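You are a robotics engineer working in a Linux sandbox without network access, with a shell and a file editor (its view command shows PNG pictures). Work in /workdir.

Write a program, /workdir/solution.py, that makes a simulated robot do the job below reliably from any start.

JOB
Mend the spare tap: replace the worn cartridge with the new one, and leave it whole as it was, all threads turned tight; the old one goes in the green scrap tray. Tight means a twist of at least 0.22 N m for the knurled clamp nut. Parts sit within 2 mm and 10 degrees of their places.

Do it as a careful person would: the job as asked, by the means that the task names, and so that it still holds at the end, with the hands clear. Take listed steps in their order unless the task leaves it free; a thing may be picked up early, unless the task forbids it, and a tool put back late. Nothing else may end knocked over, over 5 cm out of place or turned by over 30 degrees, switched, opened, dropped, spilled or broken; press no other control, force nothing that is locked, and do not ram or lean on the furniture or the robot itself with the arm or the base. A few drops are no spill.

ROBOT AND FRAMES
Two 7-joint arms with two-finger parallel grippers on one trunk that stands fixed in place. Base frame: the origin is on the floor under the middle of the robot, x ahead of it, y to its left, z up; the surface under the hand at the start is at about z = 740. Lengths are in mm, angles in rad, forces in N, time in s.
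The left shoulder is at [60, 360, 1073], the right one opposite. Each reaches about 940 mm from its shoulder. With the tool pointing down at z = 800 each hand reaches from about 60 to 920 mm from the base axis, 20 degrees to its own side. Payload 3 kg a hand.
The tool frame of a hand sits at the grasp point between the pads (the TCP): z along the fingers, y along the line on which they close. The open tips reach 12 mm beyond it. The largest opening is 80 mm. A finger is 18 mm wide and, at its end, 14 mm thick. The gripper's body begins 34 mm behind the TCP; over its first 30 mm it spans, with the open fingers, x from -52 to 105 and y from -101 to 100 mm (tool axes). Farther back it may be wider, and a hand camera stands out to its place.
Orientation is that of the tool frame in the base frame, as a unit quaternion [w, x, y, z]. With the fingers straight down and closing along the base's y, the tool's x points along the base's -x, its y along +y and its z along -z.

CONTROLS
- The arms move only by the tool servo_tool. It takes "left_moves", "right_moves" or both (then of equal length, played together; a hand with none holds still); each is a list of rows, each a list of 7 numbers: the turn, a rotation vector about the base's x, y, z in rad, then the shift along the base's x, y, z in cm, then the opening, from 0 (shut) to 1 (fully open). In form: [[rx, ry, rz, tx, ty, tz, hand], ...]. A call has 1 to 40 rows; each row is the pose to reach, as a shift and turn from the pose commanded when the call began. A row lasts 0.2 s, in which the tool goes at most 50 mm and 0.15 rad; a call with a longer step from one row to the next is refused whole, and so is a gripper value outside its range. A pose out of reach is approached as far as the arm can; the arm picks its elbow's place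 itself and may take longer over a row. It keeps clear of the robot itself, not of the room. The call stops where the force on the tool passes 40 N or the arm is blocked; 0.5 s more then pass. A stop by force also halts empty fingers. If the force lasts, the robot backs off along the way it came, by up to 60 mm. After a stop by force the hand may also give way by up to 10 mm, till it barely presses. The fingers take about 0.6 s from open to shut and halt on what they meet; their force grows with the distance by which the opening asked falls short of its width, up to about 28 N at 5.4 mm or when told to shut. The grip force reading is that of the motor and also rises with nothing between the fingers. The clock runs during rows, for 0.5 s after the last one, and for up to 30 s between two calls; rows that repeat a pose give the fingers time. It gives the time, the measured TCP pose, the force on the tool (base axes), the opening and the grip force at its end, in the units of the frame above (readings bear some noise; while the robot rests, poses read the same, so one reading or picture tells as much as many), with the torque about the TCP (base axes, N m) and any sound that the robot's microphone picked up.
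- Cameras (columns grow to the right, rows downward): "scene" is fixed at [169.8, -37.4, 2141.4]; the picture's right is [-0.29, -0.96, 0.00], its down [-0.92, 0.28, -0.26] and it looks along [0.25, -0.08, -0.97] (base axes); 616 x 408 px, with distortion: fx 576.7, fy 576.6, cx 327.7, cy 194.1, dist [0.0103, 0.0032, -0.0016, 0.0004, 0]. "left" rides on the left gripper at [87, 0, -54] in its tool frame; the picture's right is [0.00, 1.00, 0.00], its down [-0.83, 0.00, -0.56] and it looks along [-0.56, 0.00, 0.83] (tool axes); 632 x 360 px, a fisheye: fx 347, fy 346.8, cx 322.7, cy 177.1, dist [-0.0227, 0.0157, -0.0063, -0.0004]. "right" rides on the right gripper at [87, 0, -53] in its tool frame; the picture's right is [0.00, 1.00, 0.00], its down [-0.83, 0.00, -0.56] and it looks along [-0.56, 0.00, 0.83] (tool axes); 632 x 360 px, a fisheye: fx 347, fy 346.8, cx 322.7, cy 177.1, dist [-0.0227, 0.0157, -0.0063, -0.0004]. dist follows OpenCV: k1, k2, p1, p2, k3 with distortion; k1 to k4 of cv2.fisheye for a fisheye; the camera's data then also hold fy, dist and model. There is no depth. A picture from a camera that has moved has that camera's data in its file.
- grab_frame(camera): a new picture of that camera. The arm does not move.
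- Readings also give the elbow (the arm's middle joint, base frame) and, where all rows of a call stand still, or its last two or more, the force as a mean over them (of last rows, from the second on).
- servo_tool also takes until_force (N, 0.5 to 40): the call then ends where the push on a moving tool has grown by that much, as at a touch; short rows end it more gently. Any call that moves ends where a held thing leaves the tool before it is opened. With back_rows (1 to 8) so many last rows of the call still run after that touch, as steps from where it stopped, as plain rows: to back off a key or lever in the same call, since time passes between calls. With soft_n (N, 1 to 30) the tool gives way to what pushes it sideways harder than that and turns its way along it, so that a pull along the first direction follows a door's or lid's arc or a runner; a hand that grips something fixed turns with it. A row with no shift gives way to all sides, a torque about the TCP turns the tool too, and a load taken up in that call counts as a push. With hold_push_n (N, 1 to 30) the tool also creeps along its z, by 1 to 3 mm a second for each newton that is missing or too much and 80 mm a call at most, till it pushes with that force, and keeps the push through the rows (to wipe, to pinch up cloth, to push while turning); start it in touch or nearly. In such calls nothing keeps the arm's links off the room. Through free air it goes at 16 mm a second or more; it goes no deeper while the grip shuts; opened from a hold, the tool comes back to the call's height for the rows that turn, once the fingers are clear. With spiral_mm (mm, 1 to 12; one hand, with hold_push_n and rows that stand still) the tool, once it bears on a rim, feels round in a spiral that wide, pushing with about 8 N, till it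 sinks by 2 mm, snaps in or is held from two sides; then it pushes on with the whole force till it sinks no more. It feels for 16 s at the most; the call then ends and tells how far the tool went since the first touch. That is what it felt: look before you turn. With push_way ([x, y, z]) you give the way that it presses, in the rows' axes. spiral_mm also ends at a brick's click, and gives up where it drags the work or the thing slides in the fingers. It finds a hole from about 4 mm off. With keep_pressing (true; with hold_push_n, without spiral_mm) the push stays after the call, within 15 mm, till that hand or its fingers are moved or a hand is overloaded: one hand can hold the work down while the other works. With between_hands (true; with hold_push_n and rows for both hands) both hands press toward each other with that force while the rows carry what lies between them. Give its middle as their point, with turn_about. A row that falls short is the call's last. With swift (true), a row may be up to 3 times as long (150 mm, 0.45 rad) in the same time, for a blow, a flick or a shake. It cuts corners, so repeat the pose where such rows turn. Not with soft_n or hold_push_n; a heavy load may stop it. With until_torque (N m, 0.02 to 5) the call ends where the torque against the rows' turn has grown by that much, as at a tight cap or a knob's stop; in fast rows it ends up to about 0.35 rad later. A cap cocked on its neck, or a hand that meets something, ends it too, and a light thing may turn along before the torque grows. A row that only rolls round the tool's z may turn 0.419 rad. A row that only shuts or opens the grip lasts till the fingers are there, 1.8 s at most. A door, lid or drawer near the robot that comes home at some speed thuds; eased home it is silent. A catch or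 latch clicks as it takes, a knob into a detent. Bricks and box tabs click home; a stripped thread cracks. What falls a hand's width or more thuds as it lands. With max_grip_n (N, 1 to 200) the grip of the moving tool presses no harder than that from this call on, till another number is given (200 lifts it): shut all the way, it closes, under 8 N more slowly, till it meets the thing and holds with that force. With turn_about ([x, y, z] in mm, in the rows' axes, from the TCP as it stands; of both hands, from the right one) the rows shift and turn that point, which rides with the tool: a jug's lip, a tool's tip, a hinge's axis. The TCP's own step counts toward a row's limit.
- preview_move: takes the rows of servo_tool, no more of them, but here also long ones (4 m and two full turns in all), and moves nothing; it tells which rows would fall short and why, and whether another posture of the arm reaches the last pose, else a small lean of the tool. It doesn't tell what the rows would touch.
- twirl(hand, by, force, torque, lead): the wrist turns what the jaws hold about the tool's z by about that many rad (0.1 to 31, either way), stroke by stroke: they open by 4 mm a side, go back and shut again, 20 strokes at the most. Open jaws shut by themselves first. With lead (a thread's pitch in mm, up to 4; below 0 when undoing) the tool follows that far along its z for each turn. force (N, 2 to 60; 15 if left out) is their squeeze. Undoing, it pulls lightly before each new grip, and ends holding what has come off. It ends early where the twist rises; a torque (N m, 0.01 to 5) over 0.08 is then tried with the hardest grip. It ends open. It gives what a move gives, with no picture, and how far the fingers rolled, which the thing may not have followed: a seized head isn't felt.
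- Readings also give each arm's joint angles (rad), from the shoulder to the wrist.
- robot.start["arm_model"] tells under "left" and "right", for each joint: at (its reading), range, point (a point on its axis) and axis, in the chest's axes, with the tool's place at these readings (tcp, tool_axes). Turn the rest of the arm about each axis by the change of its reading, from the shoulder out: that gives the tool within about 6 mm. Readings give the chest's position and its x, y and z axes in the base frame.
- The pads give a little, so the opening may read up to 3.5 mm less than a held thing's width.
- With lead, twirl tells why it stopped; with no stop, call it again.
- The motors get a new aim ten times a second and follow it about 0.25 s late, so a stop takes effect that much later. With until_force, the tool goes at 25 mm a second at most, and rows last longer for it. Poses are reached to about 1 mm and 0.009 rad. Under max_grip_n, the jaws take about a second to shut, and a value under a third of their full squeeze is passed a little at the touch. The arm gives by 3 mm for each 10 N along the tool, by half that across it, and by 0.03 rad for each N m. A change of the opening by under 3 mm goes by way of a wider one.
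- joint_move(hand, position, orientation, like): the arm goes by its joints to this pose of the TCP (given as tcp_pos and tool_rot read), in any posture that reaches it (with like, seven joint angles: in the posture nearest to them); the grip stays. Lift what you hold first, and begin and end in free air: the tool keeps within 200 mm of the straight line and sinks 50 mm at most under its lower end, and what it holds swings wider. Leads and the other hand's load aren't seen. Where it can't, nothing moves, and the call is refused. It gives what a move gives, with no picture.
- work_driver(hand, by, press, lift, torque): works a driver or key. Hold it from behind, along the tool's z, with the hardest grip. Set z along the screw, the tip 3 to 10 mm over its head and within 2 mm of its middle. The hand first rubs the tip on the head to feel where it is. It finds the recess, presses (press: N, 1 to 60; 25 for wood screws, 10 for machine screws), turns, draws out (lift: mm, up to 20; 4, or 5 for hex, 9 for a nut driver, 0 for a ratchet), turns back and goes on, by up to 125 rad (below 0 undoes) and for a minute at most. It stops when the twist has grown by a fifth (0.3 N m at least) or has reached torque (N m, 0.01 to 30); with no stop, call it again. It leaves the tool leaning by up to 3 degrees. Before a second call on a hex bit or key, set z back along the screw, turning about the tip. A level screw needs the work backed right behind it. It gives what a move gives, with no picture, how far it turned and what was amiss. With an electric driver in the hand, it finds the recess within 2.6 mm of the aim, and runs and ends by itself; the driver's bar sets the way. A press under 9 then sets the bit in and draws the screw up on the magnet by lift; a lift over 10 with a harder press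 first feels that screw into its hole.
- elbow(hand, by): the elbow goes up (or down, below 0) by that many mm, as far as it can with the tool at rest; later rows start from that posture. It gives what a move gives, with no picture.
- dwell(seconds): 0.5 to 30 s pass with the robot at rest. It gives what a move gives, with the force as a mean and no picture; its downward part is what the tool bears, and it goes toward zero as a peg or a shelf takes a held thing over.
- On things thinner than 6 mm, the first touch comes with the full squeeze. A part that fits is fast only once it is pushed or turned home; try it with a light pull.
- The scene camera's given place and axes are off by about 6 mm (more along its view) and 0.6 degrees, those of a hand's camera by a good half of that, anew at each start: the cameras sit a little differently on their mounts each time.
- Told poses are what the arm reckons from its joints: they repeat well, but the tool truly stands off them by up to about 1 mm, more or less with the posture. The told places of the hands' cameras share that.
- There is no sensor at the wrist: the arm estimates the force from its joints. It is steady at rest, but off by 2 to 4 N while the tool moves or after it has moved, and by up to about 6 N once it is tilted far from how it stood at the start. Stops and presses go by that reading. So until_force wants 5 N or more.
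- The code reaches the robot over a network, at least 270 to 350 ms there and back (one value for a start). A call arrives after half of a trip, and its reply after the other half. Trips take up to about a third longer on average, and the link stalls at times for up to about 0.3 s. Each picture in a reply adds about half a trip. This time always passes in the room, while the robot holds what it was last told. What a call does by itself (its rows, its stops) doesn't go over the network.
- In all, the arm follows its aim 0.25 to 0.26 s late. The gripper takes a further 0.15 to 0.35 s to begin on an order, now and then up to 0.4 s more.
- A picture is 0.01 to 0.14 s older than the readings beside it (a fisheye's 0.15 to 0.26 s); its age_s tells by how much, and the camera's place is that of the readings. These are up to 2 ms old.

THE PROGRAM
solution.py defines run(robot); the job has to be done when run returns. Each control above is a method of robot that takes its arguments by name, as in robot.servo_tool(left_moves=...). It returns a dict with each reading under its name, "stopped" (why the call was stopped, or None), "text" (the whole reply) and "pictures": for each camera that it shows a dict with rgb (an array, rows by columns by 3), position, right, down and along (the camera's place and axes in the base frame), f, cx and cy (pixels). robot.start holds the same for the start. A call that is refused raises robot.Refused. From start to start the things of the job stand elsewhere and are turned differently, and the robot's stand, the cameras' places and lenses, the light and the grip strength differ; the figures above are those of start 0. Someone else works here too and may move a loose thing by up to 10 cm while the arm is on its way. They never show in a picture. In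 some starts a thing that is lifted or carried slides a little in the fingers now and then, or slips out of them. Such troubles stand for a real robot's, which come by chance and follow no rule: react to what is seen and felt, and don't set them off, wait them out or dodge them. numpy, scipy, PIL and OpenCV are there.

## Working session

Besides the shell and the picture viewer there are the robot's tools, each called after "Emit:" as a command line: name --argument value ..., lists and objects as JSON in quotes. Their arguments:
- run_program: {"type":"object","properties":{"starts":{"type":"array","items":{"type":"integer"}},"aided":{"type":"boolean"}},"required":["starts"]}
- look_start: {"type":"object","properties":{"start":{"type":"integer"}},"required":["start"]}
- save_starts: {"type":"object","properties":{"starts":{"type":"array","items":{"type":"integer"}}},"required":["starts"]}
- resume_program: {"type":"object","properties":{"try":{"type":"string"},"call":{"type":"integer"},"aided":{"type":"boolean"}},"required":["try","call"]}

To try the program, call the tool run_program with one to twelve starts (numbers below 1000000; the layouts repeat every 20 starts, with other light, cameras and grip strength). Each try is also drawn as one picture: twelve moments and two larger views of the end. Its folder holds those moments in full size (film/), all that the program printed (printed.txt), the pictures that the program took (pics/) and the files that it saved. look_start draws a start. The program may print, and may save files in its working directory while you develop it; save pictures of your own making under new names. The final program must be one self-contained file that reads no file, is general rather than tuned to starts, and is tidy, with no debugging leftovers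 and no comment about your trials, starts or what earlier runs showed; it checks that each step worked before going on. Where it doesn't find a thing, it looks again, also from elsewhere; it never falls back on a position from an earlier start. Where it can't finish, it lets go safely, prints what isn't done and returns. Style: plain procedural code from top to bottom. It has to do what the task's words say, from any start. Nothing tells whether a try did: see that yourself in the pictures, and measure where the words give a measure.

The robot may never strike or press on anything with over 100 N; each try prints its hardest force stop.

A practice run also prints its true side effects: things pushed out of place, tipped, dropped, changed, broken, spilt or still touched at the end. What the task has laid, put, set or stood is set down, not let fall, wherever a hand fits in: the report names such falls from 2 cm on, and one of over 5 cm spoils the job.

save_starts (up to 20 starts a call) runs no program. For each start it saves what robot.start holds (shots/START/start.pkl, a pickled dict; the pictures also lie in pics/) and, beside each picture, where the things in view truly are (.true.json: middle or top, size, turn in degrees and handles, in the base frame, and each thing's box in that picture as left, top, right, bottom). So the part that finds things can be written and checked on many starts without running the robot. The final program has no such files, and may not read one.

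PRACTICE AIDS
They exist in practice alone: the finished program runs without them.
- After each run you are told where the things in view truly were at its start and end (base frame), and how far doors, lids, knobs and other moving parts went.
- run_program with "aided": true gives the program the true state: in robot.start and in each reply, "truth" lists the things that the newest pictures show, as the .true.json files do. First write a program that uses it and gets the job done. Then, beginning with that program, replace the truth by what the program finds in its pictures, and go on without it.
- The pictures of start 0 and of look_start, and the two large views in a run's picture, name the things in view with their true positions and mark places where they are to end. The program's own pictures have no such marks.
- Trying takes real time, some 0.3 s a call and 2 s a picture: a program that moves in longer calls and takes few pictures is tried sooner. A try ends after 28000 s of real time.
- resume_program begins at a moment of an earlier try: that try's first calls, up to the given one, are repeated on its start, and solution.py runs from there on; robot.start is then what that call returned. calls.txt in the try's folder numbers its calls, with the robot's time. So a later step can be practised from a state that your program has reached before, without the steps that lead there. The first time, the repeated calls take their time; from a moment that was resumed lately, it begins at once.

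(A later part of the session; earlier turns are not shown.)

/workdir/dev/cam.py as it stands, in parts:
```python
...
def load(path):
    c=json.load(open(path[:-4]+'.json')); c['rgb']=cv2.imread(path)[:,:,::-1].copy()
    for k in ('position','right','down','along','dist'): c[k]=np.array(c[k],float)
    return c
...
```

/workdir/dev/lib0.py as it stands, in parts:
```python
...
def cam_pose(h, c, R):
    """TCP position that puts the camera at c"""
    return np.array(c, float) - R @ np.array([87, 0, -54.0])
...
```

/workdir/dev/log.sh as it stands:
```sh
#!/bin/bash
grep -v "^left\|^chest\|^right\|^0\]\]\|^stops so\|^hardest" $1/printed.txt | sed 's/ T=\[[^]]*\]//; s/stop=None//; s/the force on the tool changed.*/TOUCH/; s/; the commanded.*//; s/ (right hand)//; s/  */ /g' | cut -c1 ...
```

View /workdir/dev/a.png

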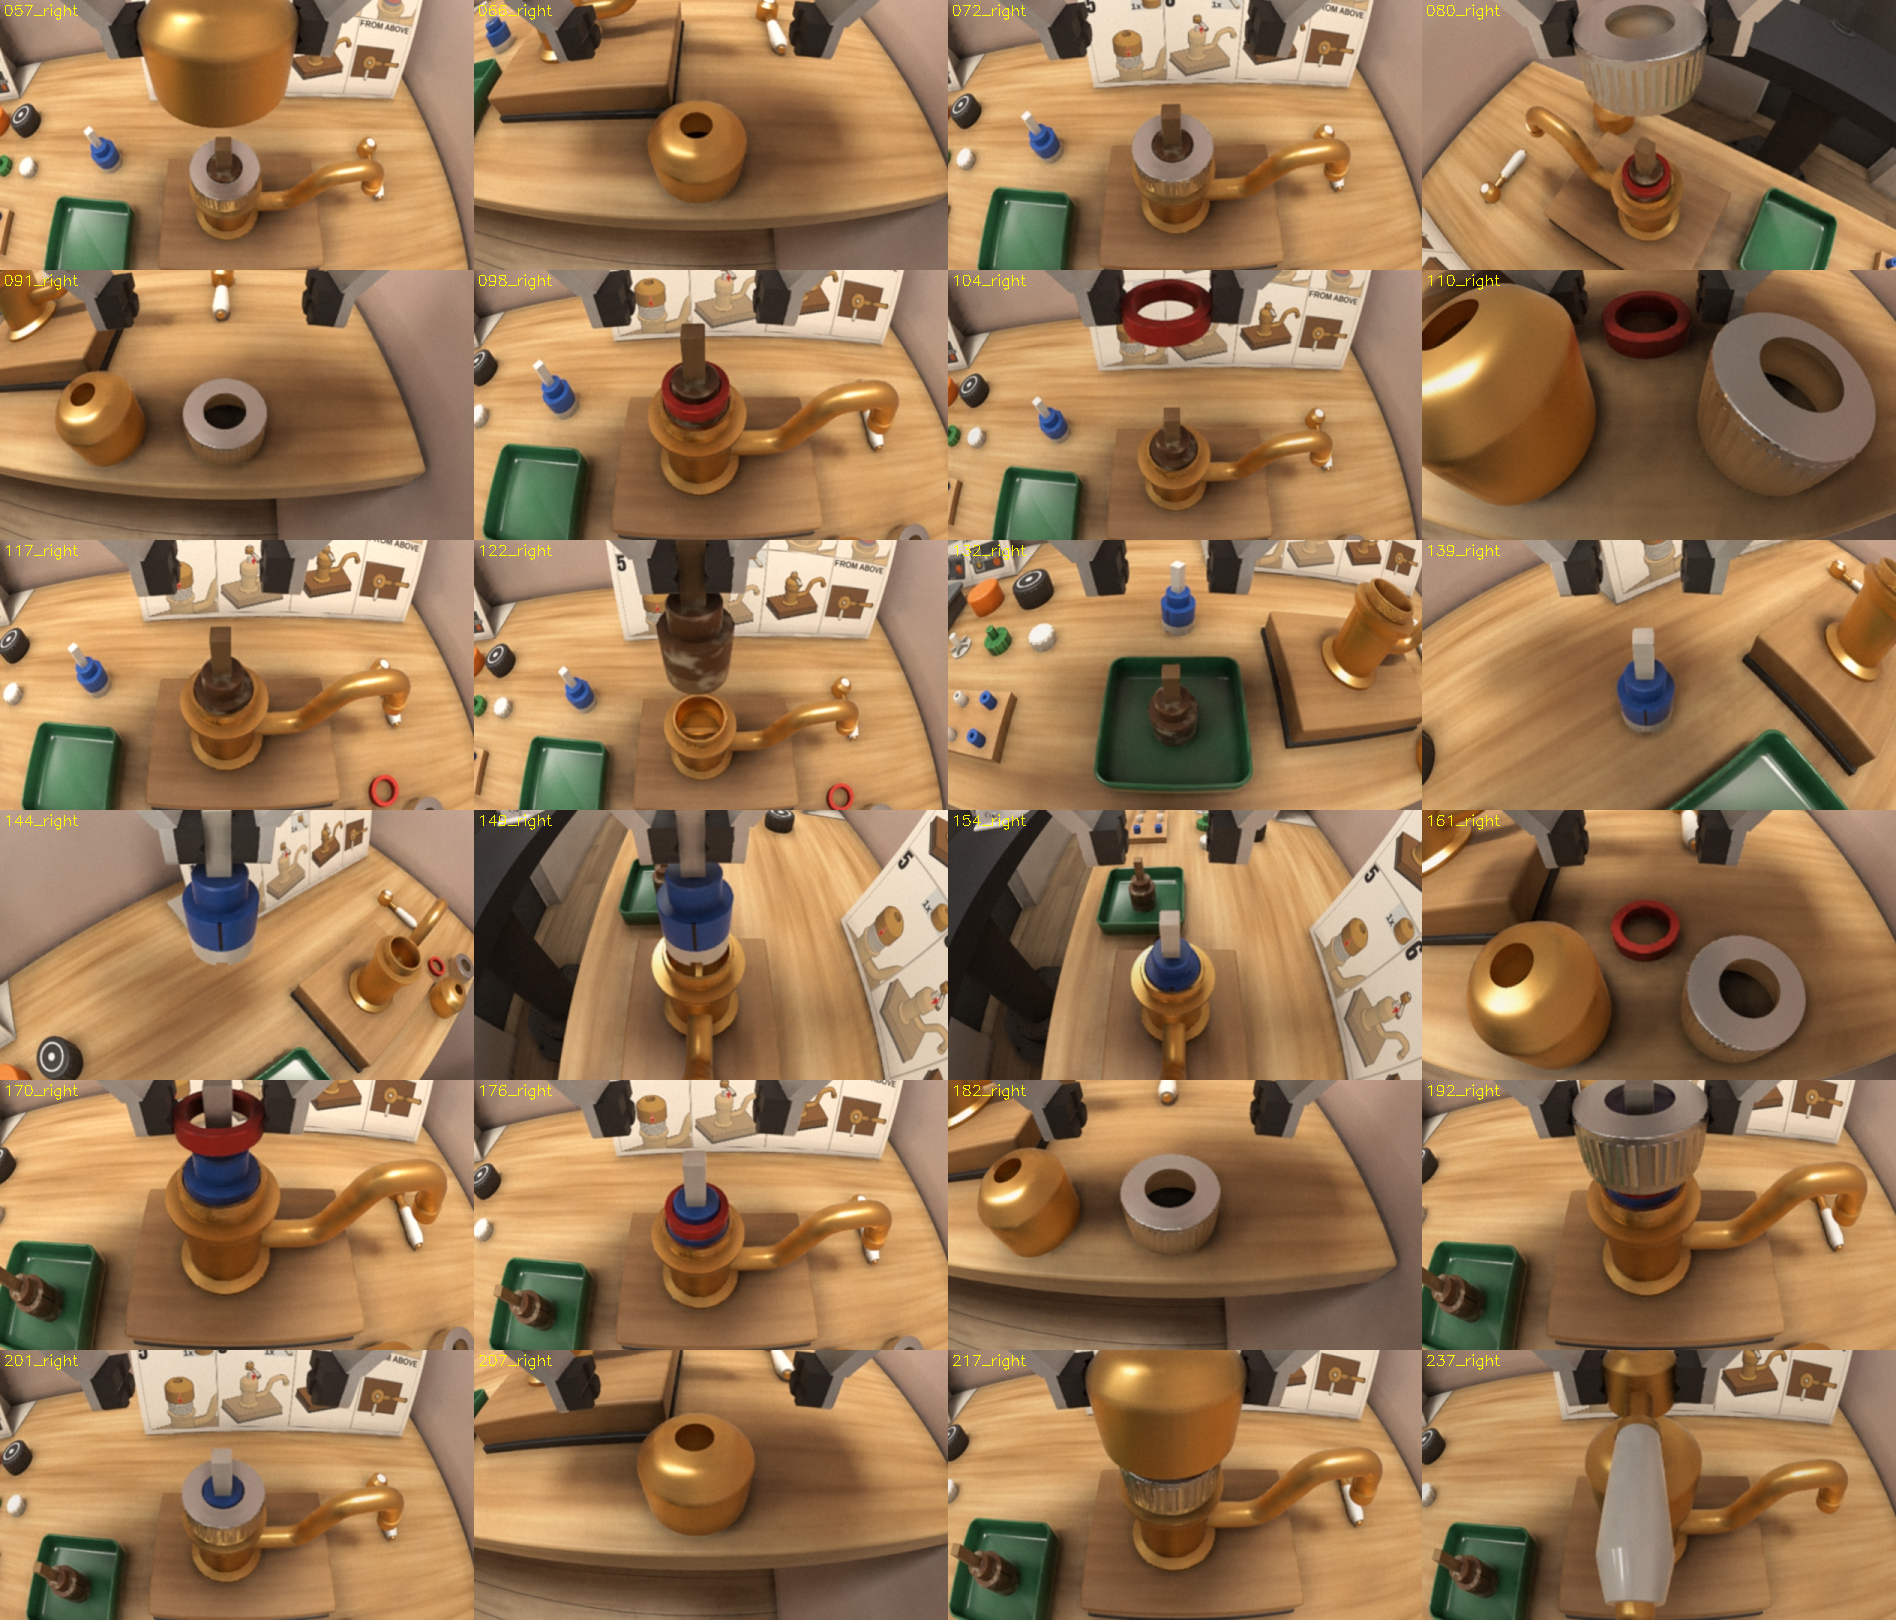

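```bash
cd /workdir; python3 - <<'E'
import pickle,cv2,numpy as np
N=pickle.load(open('runs/010_start2/data.pkl','rb'))
def c(i,x0,y0,w=210,h=240):
    im=N[i]['pic']['rgb'][::-1,::-1,::-1][y0:y0+h,x0:x0+w]
    return cv2.resize(im,None,fx=3,fy=3,interpolation=cv2.INTER_CUBIC)
cv2.imwrite('dev/a.png',np.vstack([np.hstack([c(2,200,80),c(43,190,110),c(37,190,80)]),np.hstack([c(23,190,120),c(25,422,30),c(31,190,110)])]))
E
```

```text
(no output)
```

View /workdir/dev/a.png

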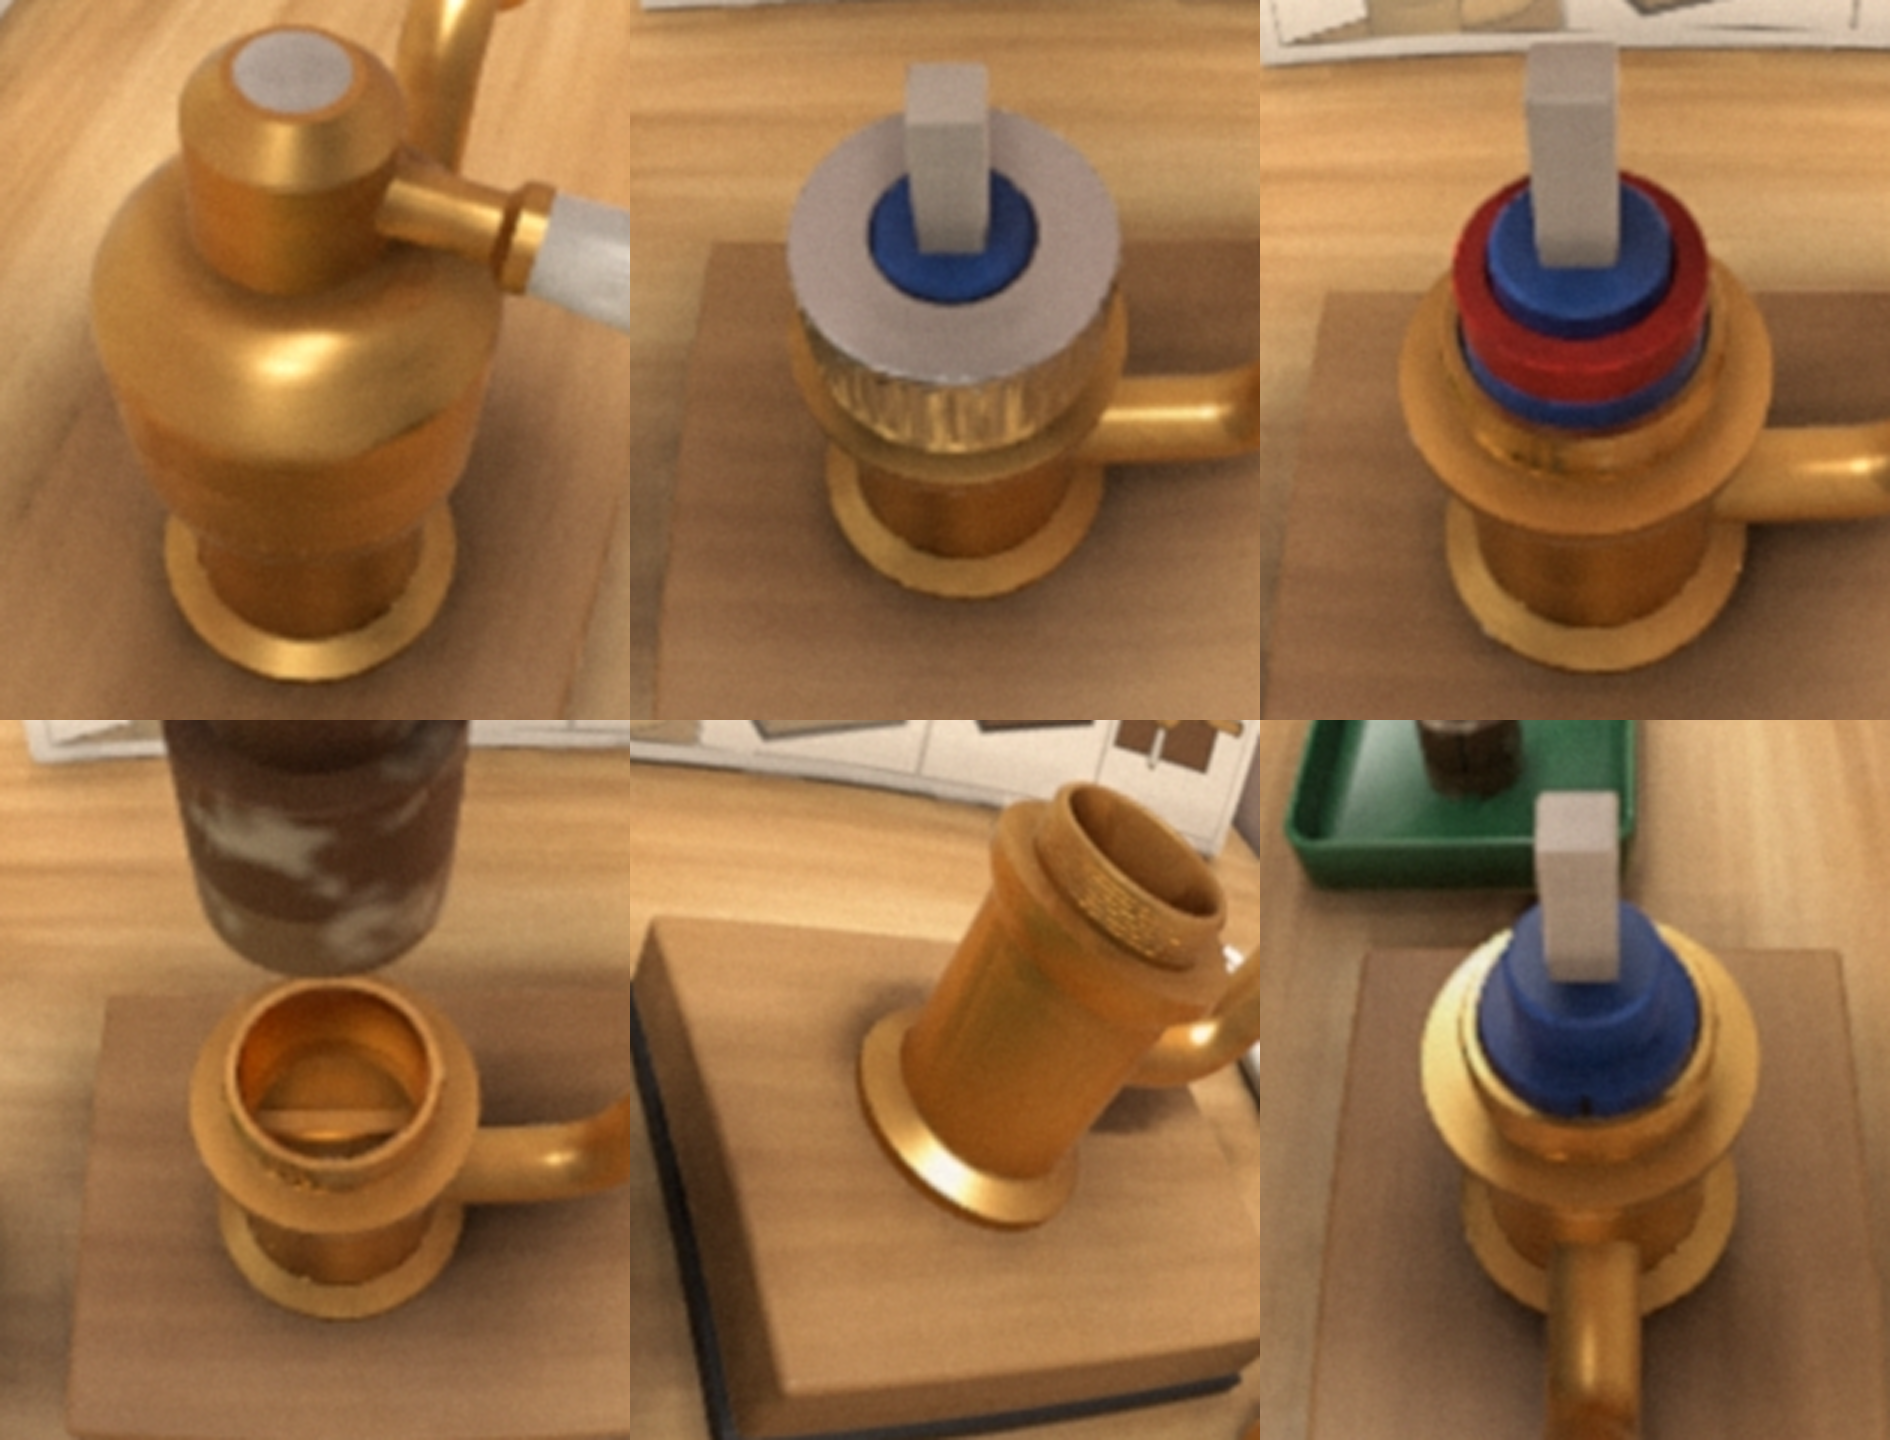

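```bash
cd /workdir; for s in 1 3; do echo == $s; bash dev/log.sh runs/010_start$s | grep -B14 -A6 "left the tool" | head -40; done; ls runs/008_start0/pics runs/003_start0/pics runs/002_start0/pics | grep png
```

```text
== 1
go t=525.2 p=[ 507. -186.7 958.4] ypr=[23.3 0.2 0.5] F=[-2.0, 1.3, 0.3] w=72.0 gf=0.1 q7=-0.05 el=-330 
go t=526.9 p=[ 507. -187.1 958.1] ypr=[-0.3 0.1 0.1] F=[-1.1, 0.8, 0.3] w=72.0 gf=0.0 q7=0.36 el=-331 
nut [507.0, -187.0, 863.0] yaw 154 tilt 0
go t=528.7 p=[ 506.6 -187.3 990.2] ypr=[-0.2 0.2 0.1] F=[-1.7, -0.2, 0.6] w=72.0 gf=0.1 q7=0.34 el=-332 
go t=530.5 p=[ 404.2 -306.6 989.7] ypr=[-0.2 0.2 0. ] F=[-2.0, 0.8, 0.8] w=80.0 gf=0.1 q7=0.08 el=-347 
tuck from [-25.1, -347.9, 1388.0] [0.01, -0.515, 0.152, 2.803, 0.105, 0.852, 0.077] to [-0.31 -0.57 0.49 2.79 0.33 0.89 -0.1 ]
tuck t=532.1 p=[ 405.4 -306.5 989.7] ypr=[-0.1 0.2 0.1] F=[-1.4, 0.6, -1.0] w=80.0 gf=0.0 q7=-0.10 el=-290 
 [-0.312, -0.562, 0.492, 2.789, 0.333, 0.888, -0.099]
dome [405.0, -307.0, 761.0] yaw -90 tilt 0
go t=534.7 p=[ 405.2 -306.9 818.5] ypr=[-0.2 0.1 0.1] F=[-0.9, -0.4, 0.4] w=80.0 gf=0.2 q7=0.28 el=-362 
go t=537.0 p=[ 405.3 -307. 768. ] ypr=[-0.1 0.1 0.1] F=[-1.5, 0.5, 0.1] w=80.0 gf=0.0 q7=0.64 el=-378 
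grip t=538.8 p=[ 405.2 -307.2 768. ] ypr=[-0.2 0.1 0.1] F=[-0.8, 0.0, 0.6] w=56.7 gf=24.8 q7=0.64 el=-377 
go t=540.9 p=[ 404.7 -307.3 798.1] ypr=[-0.2 0.1 0.1] F=[-1.5, -0.6, -1.8] w=56.7 gf=25.0 q7=0.46 el=-376 
 inhand dome [0.7 0.3 6.1] yaw -90.0 tilt 0
go t=543.1 p=[ 403.8 -306.2 967.9] ypr=[-0.1 0.2 -0.3] F=[-0.8, 0.6, -0.6] w=0.0 gf=17.8 q7=-0.14 el=-280 stop=stopped in row 7: the held thing left the tool
 inhand dome [ 0.8 -122.6 205.4] yaw 90.0 tilt 179
go t=545.7 p=[ 511.5 -187.2 990. ] ypr=[-0.2 -0.2 0.1] F=[-1.1, -1.0, 0.1] w=0.0 gf=18.5 q7=0.28 el=-313 
 inhand dome [ 106.1 -240.3 230.2] yaw 90.0 tilt 180
corr [106. 241. 0.]
Traceback (most recent call last):
== 3
 inhand lever [33. 0.3 1.8] yaw -90.0 tilt 3
go t=53.8 p=[ 700.5 -386.8 754.5] ypr=[0.1 0.1 0.1] F=[-3.7, -0.3, -2.0] w=25.5 gf=30.5 q7=-0.37 el=-293 stop=stopped in row 6: TOUCH
 inhand lever [33.5 -0.1 1.6] yaw -90.0 tilt 3
grip t=56.0 p=[ 700.6 -386.8 754.6] ypr=[ 0.1 0.1 -0. ] F=[-4.2, -0.7, -1.1] w=48.4 gf=0.1 q7=-0.37 el=-293 
go t=57.5 p=[ 699.6 -387.3 833.3] ypr=[0.1 0. 0. ] F=[-1.3, 0.4, -1.6] w=48.4 gf=0.1 q7=-0.32 el=-296 
lever [668.0, -387.0, 752.0] yaw -90 tilt 0
go t=59.8 p=[ 699.3 -387.1 990.3] ypr=[ 0.1 0.1 -0. ] F=[-2.7, -1.5, -0.7] w=48.4 gf=0.2 q7=-0.22 el=-311 
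go t=62.2 p=[ 609. -187.4 990.4] ypr=[-0.1 0. -0.1] F=[-1.9, -1.4, 0.3] w=80.1 gf=0.1 q7=0.23 el=-294 
dome [610.0, -187.0, 869.0] yaw -90 tilt 0
go t=64.1 p=[ 609.9 -187.1 925.5] ypr=[-0.1 0. -0.1] F=[-3.3, 0.6, -0.5] w=80.1 gf=0.1 q7=0.16 el=-269 
go t=66.4 p=[ 610.1 -187.7 875.4] ypr=[-0.1 0. -0.1] F=[-3.6, -0.1, -1.6] w=80.1 gf=0.1 q7=0.11 el=-252 
grip t=68.2 p=[ 609.9 -187.7 875.3] ypr=[-0.1 0. -0.1] F=[-3.4, -0.7, -1.4] w=56.6 gf=29.4 q7=0.11 el=-252 
go t=70.3 p=[ 609.7 -187.4 905.2] ypr=[-0. 0. -0.1] F=[-2.3, -0.1, -4.8] w=56.6 gf=29.8 q7=0.14 el=-263 
 inhand dome [-0.3 0.4 7.2] yaw -90.0 tilt 0
go t=72.5 p=[ 609.5 -187.2 990.8] ypr=[-0.2 -0.2 -0.1] F=[-2.2, 0.9, -2.3] w=0.0 gf=23.4 q7=0.23 el=-292 stop=stopped in row 4: the held thing left the tool
 inhand dome [ -2.3 -12.4 102.9] yaw -95.0 tilt 31
go t=75.0 p=[ 504.6 -306.9 989.4] ypr=[-0.1 0.2 0. ] F=[-2.3, 0.5, -0.5] w=0.0 gf=23.8 q7=0.24 el=-396 
 inhand dome [-107.2 106.7 101.8] yaw -95.0 tilt 31
tuck from [88.0, -396.0, 1396.0] [0.7, -0.22, -0.581, 2.506, -0.159, 0.826, 0.239] to [-0.74 -0.28 0.86 2.5 0.28 0.85 -0.09]
tuck t=78.3 p=[ 504.3 -307. 990.2] ypr=[ 0.1 0.1 -0.1] F=[-3.0, 1.1, -1.4] w=0.0 gf=23.2 q7=-0.08 el=-295 
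 [-0.691, -0.267, 0.806, 2.503, 0.262, 0.841, -0.079]
000_left.png
000_right.png
000_scene.png
005_right.png
007_right.png
010_right.png
012_right.png
014_right.png
017_right.png
021_right.png
023_right.png
026_right.png
000_left.png
000_right.png
000_scene.png
005_right.png
007_right.png
018_right.png
019_scene.png
126_right.png
128_right.png
133_right.png
136_right.png
142_left.png
144_left.png
146_left.png
148_left.png
150_left.png
```

```bash
cd /workdir; python3 - <<'E'
import cv2,numpy as np,glob
f=['runs/008_start0/pics/%s.png'%a for a in ('142_left','144_left','146_left','148_left','150_left')]+sorted(glob.glob('runs/003_start0/pics/*right.png'))[1:]+sorted(glob.glob('runs/002_start0/pics/*right.png'))[1:]
ims=[cv2.putText(cv2.resize(cv2.imread(a)[::-1,::-1].copy(),None,fx=.75,fy=.75,interpolation=cv2.INTER_AREA),a[5:8]+a[-14:-4],(3,15),0,.5,(0,255,255)) for a in f]
while len(ims)%4: ims.append(ims[0]*0)
cv2.imwrite('dev/a.png',np.vstack([np.hstack(ims[i:i+4]) for i in range(0,len(ims),4)]))
E
```

```text
(no output)
```

View /workdir/dev/a.png

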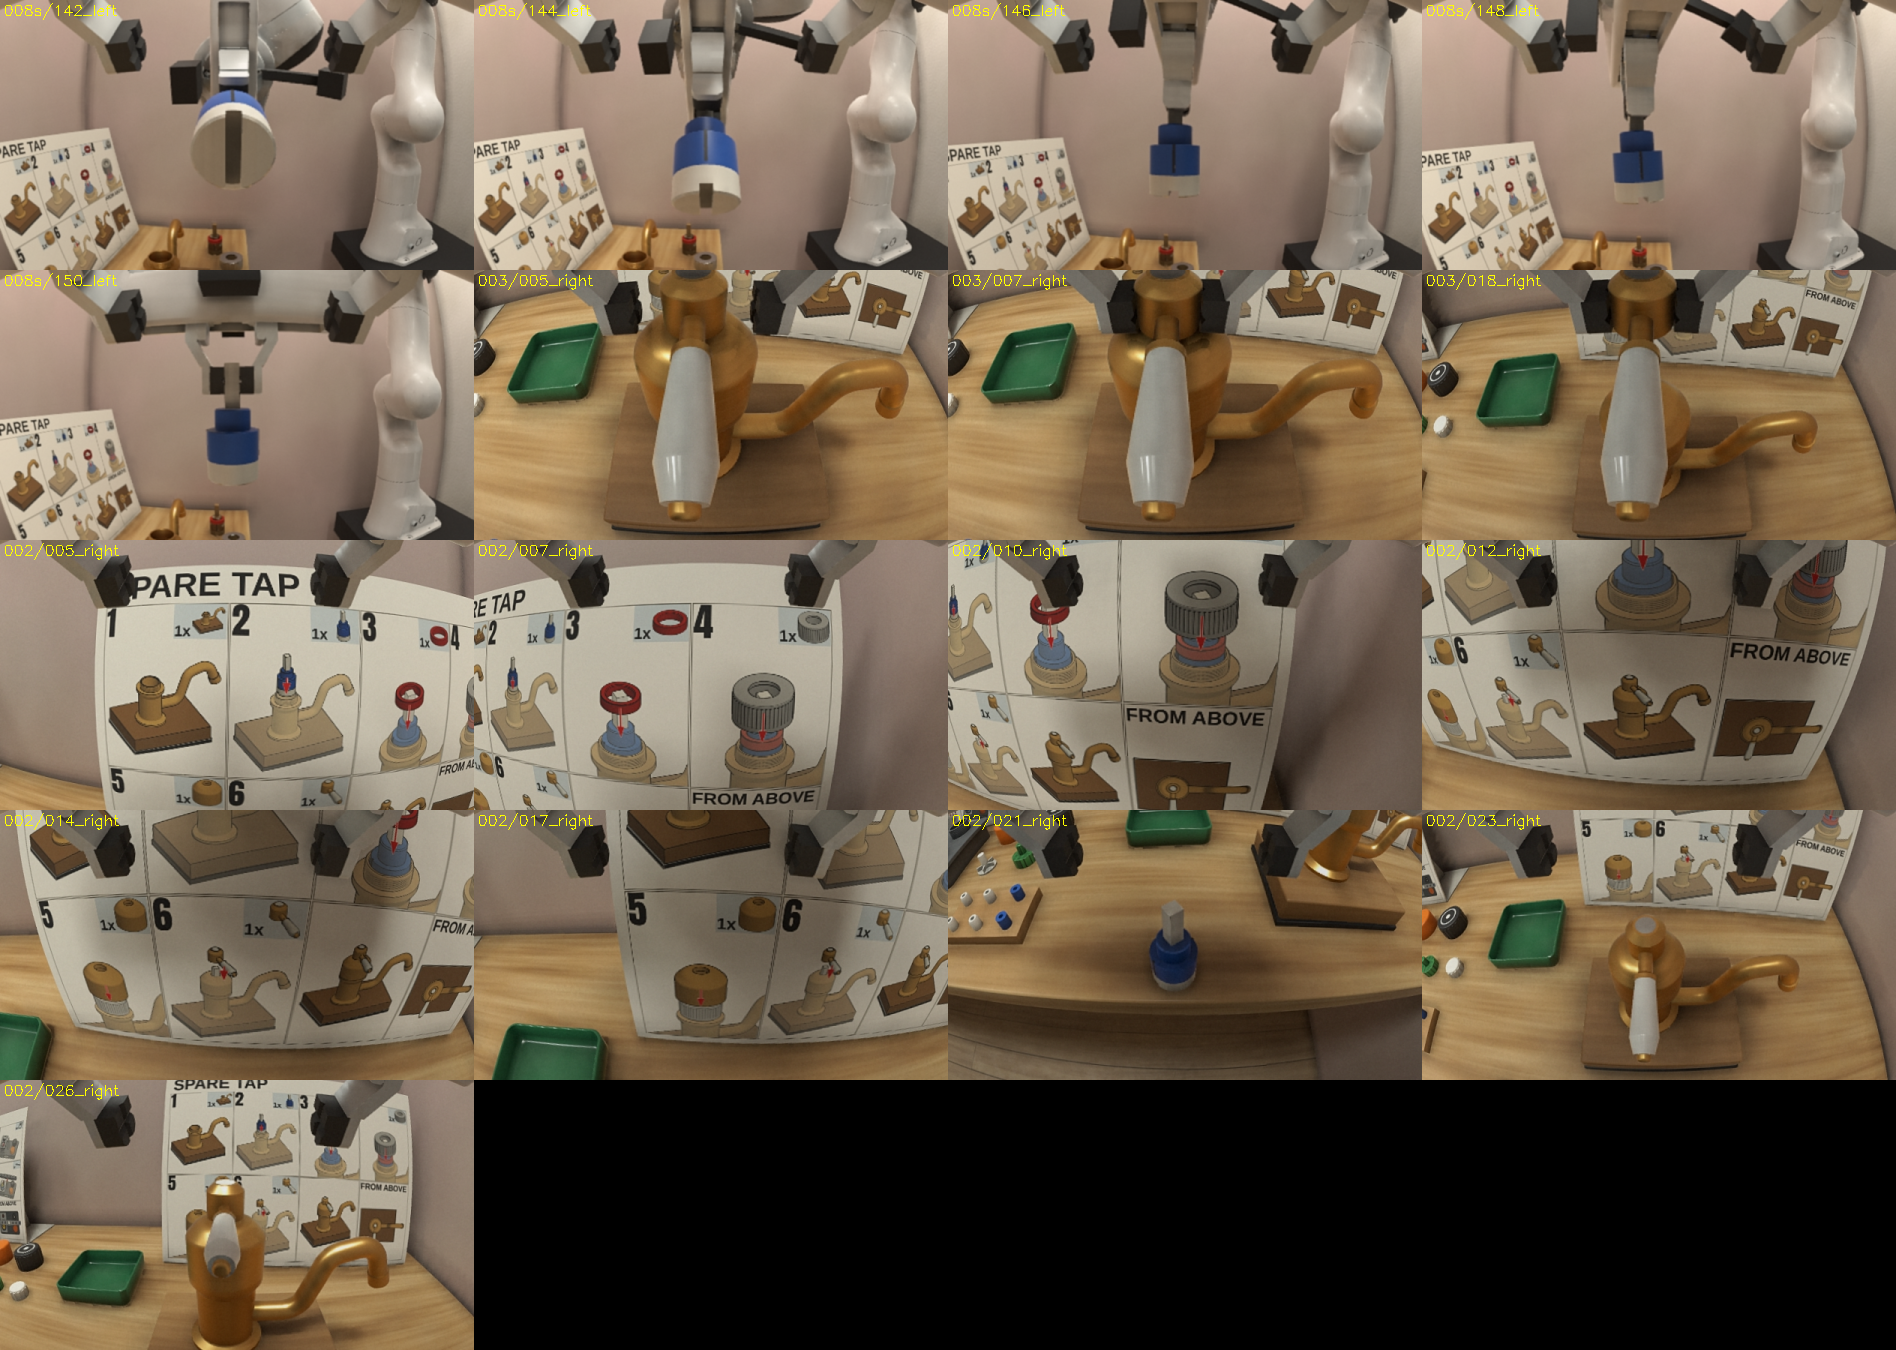

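```bash
mkdir -p /workdir/src && cd /workdir && cat > src/00_head.py <<'E'
"""Mend the spare tap with the right arm and its hand camera.

Every part is known by its shape and is found by fitting that shape to the edges in the
pictures. Lengths are in mm, and a pose is a 4 x 4 matrix in the base frame.
"""
import cv2
import numpy as np
from scipy import ndimage
from scipy.optimize import least_squares
from scipy.spatial.transform import Rotation

UP = np.array([0.0, 0.0, 1.0])
state = {}


class Trouble(Exception):
    """A step did not work and cannot be made good."""


# ---------------------------------------------------------------- poses

def pose(position=(0, 0, 0), turn=np.eye(3)):
    T = np.eye(4)
    T[:3, :3] = turn
    T[:3, 3] = position
    return T


def about(axis, degrees):
    return Rotation.from_euler(axis, degrees, degrees=True).as_matrix()


def rotation(vector):
    return Rotation.from_rotvec(vector).as_matrix()


def turn_between(A, B):
    """Rotation vector, in base axes, that takes the orientation of A to that of B."""
    return Rotation.from_matrix(B[:3, :3] @ A[:3, :3].T).as_rotvec()


def inverse(T):
    return pose(-T[:3, :3].T @ T[:3, 3], T[:3, :3].T)


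def apply(T, points):
    return np.asarray(points, float) @ T[:3, :3].T + T[:3, 3]


def shifted(T, shift):
    return pose(T[:3, 3] + shift, T[:3, :3])


def unit(vectors):
    return vectors / (np.linalg.norm(vectors, axis=-1, keepdims=True) + 1e-9)


def yaw_of(T):
    return np.degrees(np.arctan2(T[1, 0] - T[0, 1], T[0, 0] + T[1, 1]))


def tilt_of(T):
    return np.degrees(np.arccos(np.clip(T[2, 2], -1, 1)))


def swing(start, end):
    """Shortest rotation that takes one direction to another."""
    axis = np.cross(start, end)
    return rotation(unit(axis) * np.arctan2(np.linalg.norm(axis), np.dot(start, end)))


def wrap(degrees, period=360.0):
    return (degrees + period / 2) % period - period / 2


E
cat > src/10_shapes.py <<'E'
# ---------------------------------------------------------------- shapes

CELL = 0.25


def turned(profile, at=np.eye(4), drawn=True):
    """A solid of revolution. The profile lists (radius, height, whether a line shows there)."""
    corners = np.array(profile, float)
    radius, low, high = corners[:, 0].max(), corners[:, 1].min(), corners[:, 1].max()
    field = np.zeros((int((high - low + 4) / CELL), int((radius + 2) / CELL)), np.uint8)
    cv2.fillPoly(field, [np.round((corners[:, :2] - [0, low - 2]) / CELL).astype(np.int32)], 1)
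    field = (ndimage.distance_transform_edt(1 - field) - ndimage.distance_transform_edt(field)) * CELL
    return dict(at=at, drawn=drawn, profile=corners, field=field,
                low=np.array([-radius, -radius, low]), high=np.array([radius, radius, high]))


def block(low, high, at=np.eye(4), drawn=True):
    return dict(at=at, drawn=drawn, low=np.array(low, float), high=np.array(high, float))


def rod(start, end, radius, drawn=True):
    way = np.subtract(end, start, dtype=float)
    length = np.linalg.norm(way)
    return turned([(0, 0, 0), (radius, 0, 0), (radius, length, 0), (0, length, 0)],
                  pose(start, swing(UP, way / length)), drawn)


def placed(shapes, T, drawn=True):
    return [dict(shape, at=T @ shape["at"], drawn=drawn and shape["drawn"]) for shape in shapes]


def local_distance(shape, points):
    if "field" not in shape:
        out = np.maximum(shape["low"] - points, points - shape["high"])
        return np.linalg.norm(np.maximum(out, 0), axis=-1) + np.minimum(out.max(-1), 0)
    field = shape["field"]
    column = np.hypot(points[..., 0], points[..., 1]) / CELL
    row = (points[..., 2] - shape["low"][2] + 2) / CELL
    near_column = np.minimum(column, field.shape[1] - 1)
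    near_row = np.clip(row, 0, field.shape[0] - 1)
    inner = field[np.round(near_row).astype(int), np.round(near_column).astype(int)]
    beyond = np.hypot(column - near_column, row - near_row) * CELL
    return np.where(beyond > 0, np.hypot(inner, beyond), inner)


def distance(shapes, points):
    """Distance from each point to the nearest of the shapes, below 0 inside one."""
    return np.min([local_distance(shape, apply(inverse(shape["at"]), points)) for shape in shapes], axis=0)


def hidden(shapes, points, eye):
    """Which of the points are covered by one of the shapes, seen from the eye."""
    covered = np.zeros(len(points), bool)
    for shape in shapes:
        back = inverse(shape["at"])
        start = apply(back, points)
        way = apply(back, eye) - start + 1e-9
        first, second = (shape["low"] + 0.3 - start) / way, (shape["high"] - 0.3 - start) / way
        enter = np.maximum(np.minimum(first, second).max(1), 0)
        leave = np.minimum(np.maximum(first, second).min(1), 1)
        hit = np.flatnonzero((enter < leave) & ~covered)
        if "field" in shape and len(hit):
            steps = enter[hit, None] + (leave - enter)[hit, None] * np.linspace(0, 1, 40)
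            inside = local_distance(shape, start[hit, None] + steps[..., None] * way[hit, None])
            hit = hit[inside.min(1) < -0.55]
        covered[hit] = True
    return covered


def line_points(start, end, spacing):
    count = max(1, int(round(np.linalg.norm(end - start) / spacing)))
    share = (np.arange(count)[:, None] + 0.5) / count
    return start + share * (end - start), np.tile(unit(end - start), (count, 1))


def turned_lines(shape, eye, spacing):
    profile = shape["profile"]
    sides = np.roll(profile[:, :2], -1, axis=0) - profile[:, :2]
    normals = unit(sides[:, ::-1] * [1, -1])
    eye_radius, eye_angle = np.hypot(eye[0], eye[1]), np.arctan2(eye[1], eye[0])
    lines = []
    for i, (radius, height, shows) in enumerate(profile):
        if radius > 0:
            count = max(8, int(2 * np.pi * radius / spacing))
            angle = (np.arange(count) + 0.5) * 2 * np.pi / count
            out = eye_radius * np.cos(angle - eye_angle) - radius
            before, after = (n[0] * out + n[1] * (eye[2] - height) > 0 for n in (normals[i - 1], normals[i]))
            angle = angle[(before | after) if shows else (before != after)]
            lines.append((np.c_[radius * np.cos(angle), radius * np.sin(angle), angle * 0 + height],
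                          np.c_[-np.sin(angle), np.cos(angle), angle * 0]))
        if radius > 0 and normals[i, 0] > 0.05 and np.linalg.norm(sides[i]) > spacing / 2:
            cosine = (radius - normals[i, 1] * (eye[2] - height) / normals[i, 0]) / (eye_radius + 1e-9)
            for side in (-1, 1) if abs(cosine) < 1 else ():
                angle = eye_angle + side * np.arccos(cosine)
                ends = [np.array([r * np.cos(angle), r * np.sin(angle), z])
                        for r, z in (profile[i, :2], profile[i, :2] + sides[i])]
                lines.append(line_points(*ends, spacing))
    return lines


def block_lines(shape, eye, spacing):
    bounds = np.array([shape["low"], shape["high"]])
    facing = np.array([eye < bounds[0], eye > bounds[1]])
    lines = []
    for along in range(3):
        a, b = (along + 1) % 3, (along + 2) % 3
        for i, j in ((0, 0), (0, 1), (1, 0), (1, 1)):
            if facing[i, a] or facing[j, b]:
                ends = bounds.copy()
                ends[:, a], ends[:, b] = bounds[i, a], bounds[j, b]
                length = bounds[1, along] - bounds[0, along]
                lines.append(line_points(*ends, max(spacing, length / 25)))
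    return lines


def outline(shapes, eye, others, spacing):
    """Points on the lines that the shapes show to the eye, and the lines' directions there."""
    points, ways = [], []
    for shape in shapes:
        if shape["drawn"]:
            lines_of = turned_lines if "field" in shape else block_lines
            for spots, way in lines_of(shape, apply(inverse(shape["at"]), eye), spacing):
                points.append(apply(shape["at"], spots))
                ways.append(way @ shape["at"][:3, :3].T)
    points, ways = np.concatenate(points), np.concatenate(ways)
    seen = ~hidden(shapes + others, points, eye)
    return points[seen], ways[seen]


E
cat > src/20_models.py <<'E'
# ---------------------------------------------------------------- the things of the job

TABLE = 740.0
SPOUT = [(0, -20, 62), (0, -50, 68), (0, -92, 118), (0, -115, 128), (0, -136, 118), (0, -139, 95)]
CARTRIDGE = [turned([(0, 0, 0), (17.5, 0, 1), (17.5, 14, 1), (17.5, 34, 1), (11.8, 34, 1), (11.8, 48, 1), (0, 48, 0)]),
             block((-5, -5, 48), (5, 5, 78))]
SHAPES = {
    "body": [turned([(0, 28, 0), (31, 28, 0), (31, 32, 1), (23.5, 38, 1), (23.5, 92, 0), (28, 98, 0), (28, 107, 1),
                     (20.5, 110, 1), (20.5, 120, 1), (18.1, 120, 1), (18.1, 89, 0), (0, 89, 0)]),
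             block((-66, -94, 5), (66, 71, 28)), block((-67, -95, 0), (67, 72, 5))]
    + [rod(start, end, 9) for start, end in zip(SPOUT, SPOUT[1:])],
    "old": CARTRIDGE,
    "new": CARTRIDGE,
    "ring": [turned([(12.5, 0, 1), (17, 0, 1), (17, 9, 1), (12.5, 9, 1)])],
    "nut": [turned([(21.5, 0, 1), (24.5, 0, 1), (24.5, 26, 1), (12.5, 26, 1), (12.5, 22, 1), (21.5, 22, 0)])],
    "dome": [turned([(26, 0, 1), (28.5, 0, 1), (28.5, 27, 1), (23, 37, 0), (14, 43, 0), (9, 43, 1), (9, 41, 0),
                     (14, 41, 0), (26, 28, 0)])],
    "lever": [turned([(0, 0, 0), (13, 0, 1), (13, 18, 1), (8.3, 24, 0), (6.8, 24, 1), (0, 24, 0)]),
              turned([(0, 10, 0), (4.5, 10, 0), (4.5, 26, 0), (6.5, 27, 0), (6.5, 31, 1), (8.5, 66, 0), (6.5, 76, 1),
                      (3.5, 76, 0), (3.5, 80, 0), (0, 80, 0)], pose((0, 0, 13), about("y", -90)))],
    "tray": [block((-55, -55, 0), (55, 55, 4), drawn=False)]
    + [block((52, -50, 0), (55, 50, 28), pose(turn=about("z", angle))) for angle in (0, 90, 180, 270)],
}
SEAT = {"old": 89.0, "new": 89.0, "ring": 123.0, "nut": 110.0, "dome": 107.0, "lever": 150.0}


def finger_shapes(hand, width):
    """The fingers, with a little to spare, as far as the hand's camera sees them."""
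    edge = width / 2
    finger = [block((-10, edge - 1, -10), (10, edge + 15, 13)), block((-12, edge + 4, -34), (12, edge + 27, 2))]
    return placed(finger, hand) + placed(finger, hand @ pose(turn=about("z", 180)))


E
cat > src/30_vision.py <<'E'
# ---------------------------------------------------------------- pictures

EDGE = 0.05
ON_TABLE = (30, 30, 1e-3, 1e-5, 1e-5, 0.5)
ANYHOW = (10, 10, 10, 0.3, 0.3, 0.3)


def make_shot(picture, hand, width):
    """A picture with what the fits need of it: its camera, its colours and its edges."""
    image = cv2.GaussianBlur(np.log(picture["rgb"].astype(np.float32) + 20), (0, 0), 0.8)
    axes = np.array([picture["right"], picture["down"], picture["along"]], float).T
    dx, dy = (cv2.Scharr(image, cv2.CV_32F, *order, scale=1 / 32) for order in ((1, 0), (0, 1)))
    return dict(camera=pose(picture["position"], Rotation.from_matrix(axes).as_matrix()),
                focal=np.array([picture["f"], picture["fy"]]), centre=np.array([picture["cx"], picture["cy"]]),
                dist=np.array(picture["dist"], float), image=image, hand=hand, width=width,
                edges=np.dstack([(dx * dx - dy * dy).sum(2), (2 * dx * dy).sum(2)]))


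def camera_of(shot):
    return shot["camera"] @ state["mount"]


def project(shot, points):
    """Pixels of points in a fisheye picture."""
    local = apply(inverse(camera_of(shot)), points)
    radius = np.hypot(local[..., 0], local[..., 1]) + 1e-9
    angle = np.minimum(np.arctan2(radius, local[..., 2]), 1.3)
    bent = angle * np.polyval([*shot["dist"][::-1], 1], angle * angle)
    return local[..., :2] * (bent / radius)[..., None] * shot["focal"] + shot["centre"]


def in_picture(shot, pixels, margin=3):
    size = np.array(shot["image"].shape[1::-1])
    return np.all((pixels > margin) & (pixels < size - 1 - margin), axis=-1)


def sample(image, pixels):
    grid = pixels.astype(np.float32).reshape(len(pixels), -1, 2)
    values = cv2.remap(image, grid[..., 0], grid[..., 1], cv2.INTER_LINEAR, borderMode=cv2.BORDER_REPLICATE)
    return values.reshape(*pixels.shape[:-1], -1)


def seen_lines(shapes, shot, others, spacing_px=4.0):
    """The shapes' visible line points, their pixels and the lines' normals in the picture."""
    eye = camera_of(shot)[:3, 3]
    spacing = spacing_px * np.linalg.norm(shapes[0]["at"][:3, 3] - eye) / shot["focal"][0]
    points, ways = outline(shapes, eye, others + finger_shapes(shot["hand"], shot["width"]), spacing)
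    pixels = project(shot, points)
    normals = unit(project(shot, points + 0.1 * ways) - pixels)[:, ::-1] * [1, -1]
    keep = in_picture(shot, pixels)
    return points[keep], pixels[keep], normals[keep]


def edge_profiles(shot, pixels, normals, offsets):
    """How strongly the picture changes across each line, at these offsets from it."""
    along = normals[:, ::-1] * [1, -1]
    spots = pixels[:, None] + offsets[None, :, None] * normals[:, None]
    edges = sum(sample(shot["edges"], spots + side * along[:, None]) for side in (-1.5, 0, 1.5)) / 3
    doubled = np.c_[normals[:, 0] ** 2 - normals[:, 1] ** 2, 2 * normals[:, 0] * normals[:, 1]]
    across = np.einsum("ijk,ik->ij", edges, doubled)
    return np.sqrt(np.maximum(2 * across - np.linalg.norm(edges, axis=2), 0))


def nearest_edges(shot, pixels, normals, reach):
    """For each line point, the offset of the likeliest edge near it and how clear that edge is."""
    offsets = np.arange(-2.5 * reach - 1, 2.5 * reach + 1.1, 0.5)
    strength = ndimage.gaussian_filter1d(edge_profiles(shot, pixels, normals, offsets), 1.0, axis=1)
    before, middle, after = strength[:, :-2], strength[:, 1:-1], strength[:, 2:]
    clear = np.where((middle >= before) & (middle > after), middle ** 2 / (middle ** 2 + EDGE ** 2), 0)
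    best = np.argmax(clear * np.exp(-0.5 * (offsets[1:-1] / reach) ** 2), axis=1)
    pick = np.arange(len(pixels)), best
    bend = np.minimum(before[pick] - 2 * middle[pick] + after[pick], -1e-9)
    return offsets[1:-1][best] + np.clip(0.25 * (before[pick] - after[pick]) / bend, -0.5, 0.5), clear[pick]


def support(shapes, shots, others):
    """The share of the shapes' lines that the pictures bear out, and the number of points tried."""
    total, count = 0.0, 0
    for shot in shots:
        points, pixels, normals = seen_lines(shapes, shot, others)
        if len(points):
            offset, clear = nearest_edges(shot, pixels, normals, 1.0)
            total += np.sum(np.sqrt(clear) * np.exp(-0.5 * (offset / 0.9) ** 2))
            count += len(points)
    return total / (count + 5), count


def fit(shapes, T, shots, others, freedom, reaches=(6, 4, 2.5, 1.5, 1), mount_freedom=(1e-5,) * 6):
    """Move the shapes from the pose T until their lines lie on the edges in the pictures.

    freedom is how far they may be off: shifts along and turns about the base axes. With
    mount_freedom, the camera's seat on the hand is corrected as well.
    """
    stiffness = 1 / np.r_[freedom, mount_freedom] ** 2
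    moved = np.zeros(12)
    for reach in reaches:
        slopes, gaps, weights = [], [], []
        for shot in shots:
            points, pixels, normals = seen_lines(placed(shapes, T), shot, others)
            if len(points):
                offset, clear = nearest_edges(shot, pixels, normals, reach)
                slope = np.stack([((project(shot, points + 0.01 * axis) - pixels) * normals).sum(1) * 100
                                  for axis in np.eye(3)], axis=1)
                camera = camera_of(shot)
                slopes.append(np.c_[slope, np.cross(points - T[:3, 3], slope), -slope @ camera[:3, :3],
                                    -np.cross(points - camera[:3, 3], slope) @ camera[:3, :3]])
                gaps.append(offset)
                weights.append(clear)
        if not slopes:
            break
        slopes, gaps, weights = (np.concatenate(a) for a in (slopes, gaps, weights))
        step = np.zeros(12)
        for scale in (1.0, 0.8, 0.6, 0.5, 0.5):
            weight = weights / (1 + ((gaps - slopes @ step) / (scale * reach)) ** 2) ** 2 / reach ** 2
            step = np.linalg.solve(slopes.T @ (slopes * weight[:, None]) + np.diag(stiffness),
                                   slopes.T @ (gaps * weight) - stiffness * moved)
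        moved += step
        T = pose(T[:3, 3] + step[:3], rotation(step[3:6]) @ T[:3, :3])
        state["mount"] = state["mount"] @ pose(step[6:9], rotation(step[9:]))
    return T


E
cat > dev/t.py <<'E'
import pickle,glob,time,sys,json
import numpy as np
np.set_printoptions(precision=2,suppress=True,linewidth=180)
for f in sorted(glob.glob('/workdir/src/*.py')): exec(compile(open(f).read(),f,'exec'))
state['mount']=np.eye(4)
def q2R(q): return Rotation.from_quat([q[1],q[2],q[3],q[0]]).as_matrix()
def loadN(run):
    N=pickle.load(open(glob.glob('/workdir/runs/'+run+'/data.pkl')[0],'rb'))
    for n in N:
        n['shot']=make_shot(n['pic'],pose(n['tcp'],q2R(n['rot'])),n['width']); n['shot']['rgb']=n['pic']['rgb']
    return N
def draw(shot,shapes,others=[],z=3,size=(210,240),centre=None,sp=4):
    P,px,nn=seen_lines(shapes,shot,others,sp)
    rgb=shot['rgb'] if 'rgb' in shot else np.clip(np.exp(shot['image'])-20,0,255).astype(np.uint8)
    im=cv2.resize(rgb[:,:,::-1],None,fx=z,fy=z,interpolation=cv2.INTER_CUBIC)
    for p in px: cv2.circle(im,tuple(np.round(((p+.5)*z-.5)*8).astype(int)),8,(255,255,0),-1,cv2.LINE_AA,3)
    c=(project(shot,np.array(centre,float)) if centre is not None else (px.min(0)+px.max(0))/2 if len(px) else np.array([316,180]))
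    x0=int(np.clip(c[0]-size[0]/2,0,632-size[0])); y0=int(np.clip(c[1]-size[1]/2,0,360-size[1]))
    return im[int(y0*z):int(y0*z)+int(size[1]*z),int(x0*z):int(x0*z)+int(size[0]*z)][::-1,::-1].copy()
def sheet(ims,cols,out='/workdir/dev/a.png'):
    ims=list(ims)
    while len(ims)%cols: ims.append(ims[0]*0)
    cv2.imwrite(out,np.vstack([np.hstack(ims[i:i+cols]) for i in range(0,len(ims),cols)]))
def stack(names): 
    out=list(SHAPES['body'])
    for k in names: out+=placed(SHAPES[k],pose((0,0,SEAT[k]),about('y',3) if k=='lever' and 0 else np.eye(3)))
    return out
def desc(T): return '%s yaw %.1f tilt %.1f'%(T[:3,3],yaw_of(T),tilt_of(T))
def mdesc(): M=state['mount']; return 'mount %s %s'%(M[:3,3],np.degrees(Rotation.from_matrix(M[:3,:3]).as_rotvec()))
E
cat > dev/t1.py <<'E'
exec(open('/workdir/dev/t.py').read())
N=loadN('010_start2')
T=pose((560,-237,740)); sh=[N[i]['shot'] for i in (0,1,2,3,4,5,6,7)]
S=stack(['old','ring','nut','dome','lever'])
t=time.time()
for rep in range(2):
    T=fit(S,T,sh,[],(5,5,1e-3,1e-5,1e-5,.1),reaches=(8,6,4,3,2,1.5,1),mount_freedom=(4,4,4,.007,.007,.007))
    print(desc(T),mdesc(),support(placed(S,T),sh,[]),time.time()-t)
sheet([draw(N[i]['shot'],placed(S,T),z=2,size=(470,340),centre=(560,-237,830)) for i in (2,4,5,7)],2)
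E
python3 dev/t1.py
```

```text
[ 559.62 -237.49  740.  ] yaw 0.2 tilt 0.0 mount [-4.8  -1.73  7.05] [-0.07  0.01  0.17] (np.float64(0.3762852764877473), 3668) 1.042365550994873
[ 559.63 -237.5   740.  ] yaw 0.2 tilt 0.0 mount [-4.82 -1.79  7.12] [-0.08  0.01  0.18] (np.float64(0.3756799354362812), 3666) 2.1060755252838135
```

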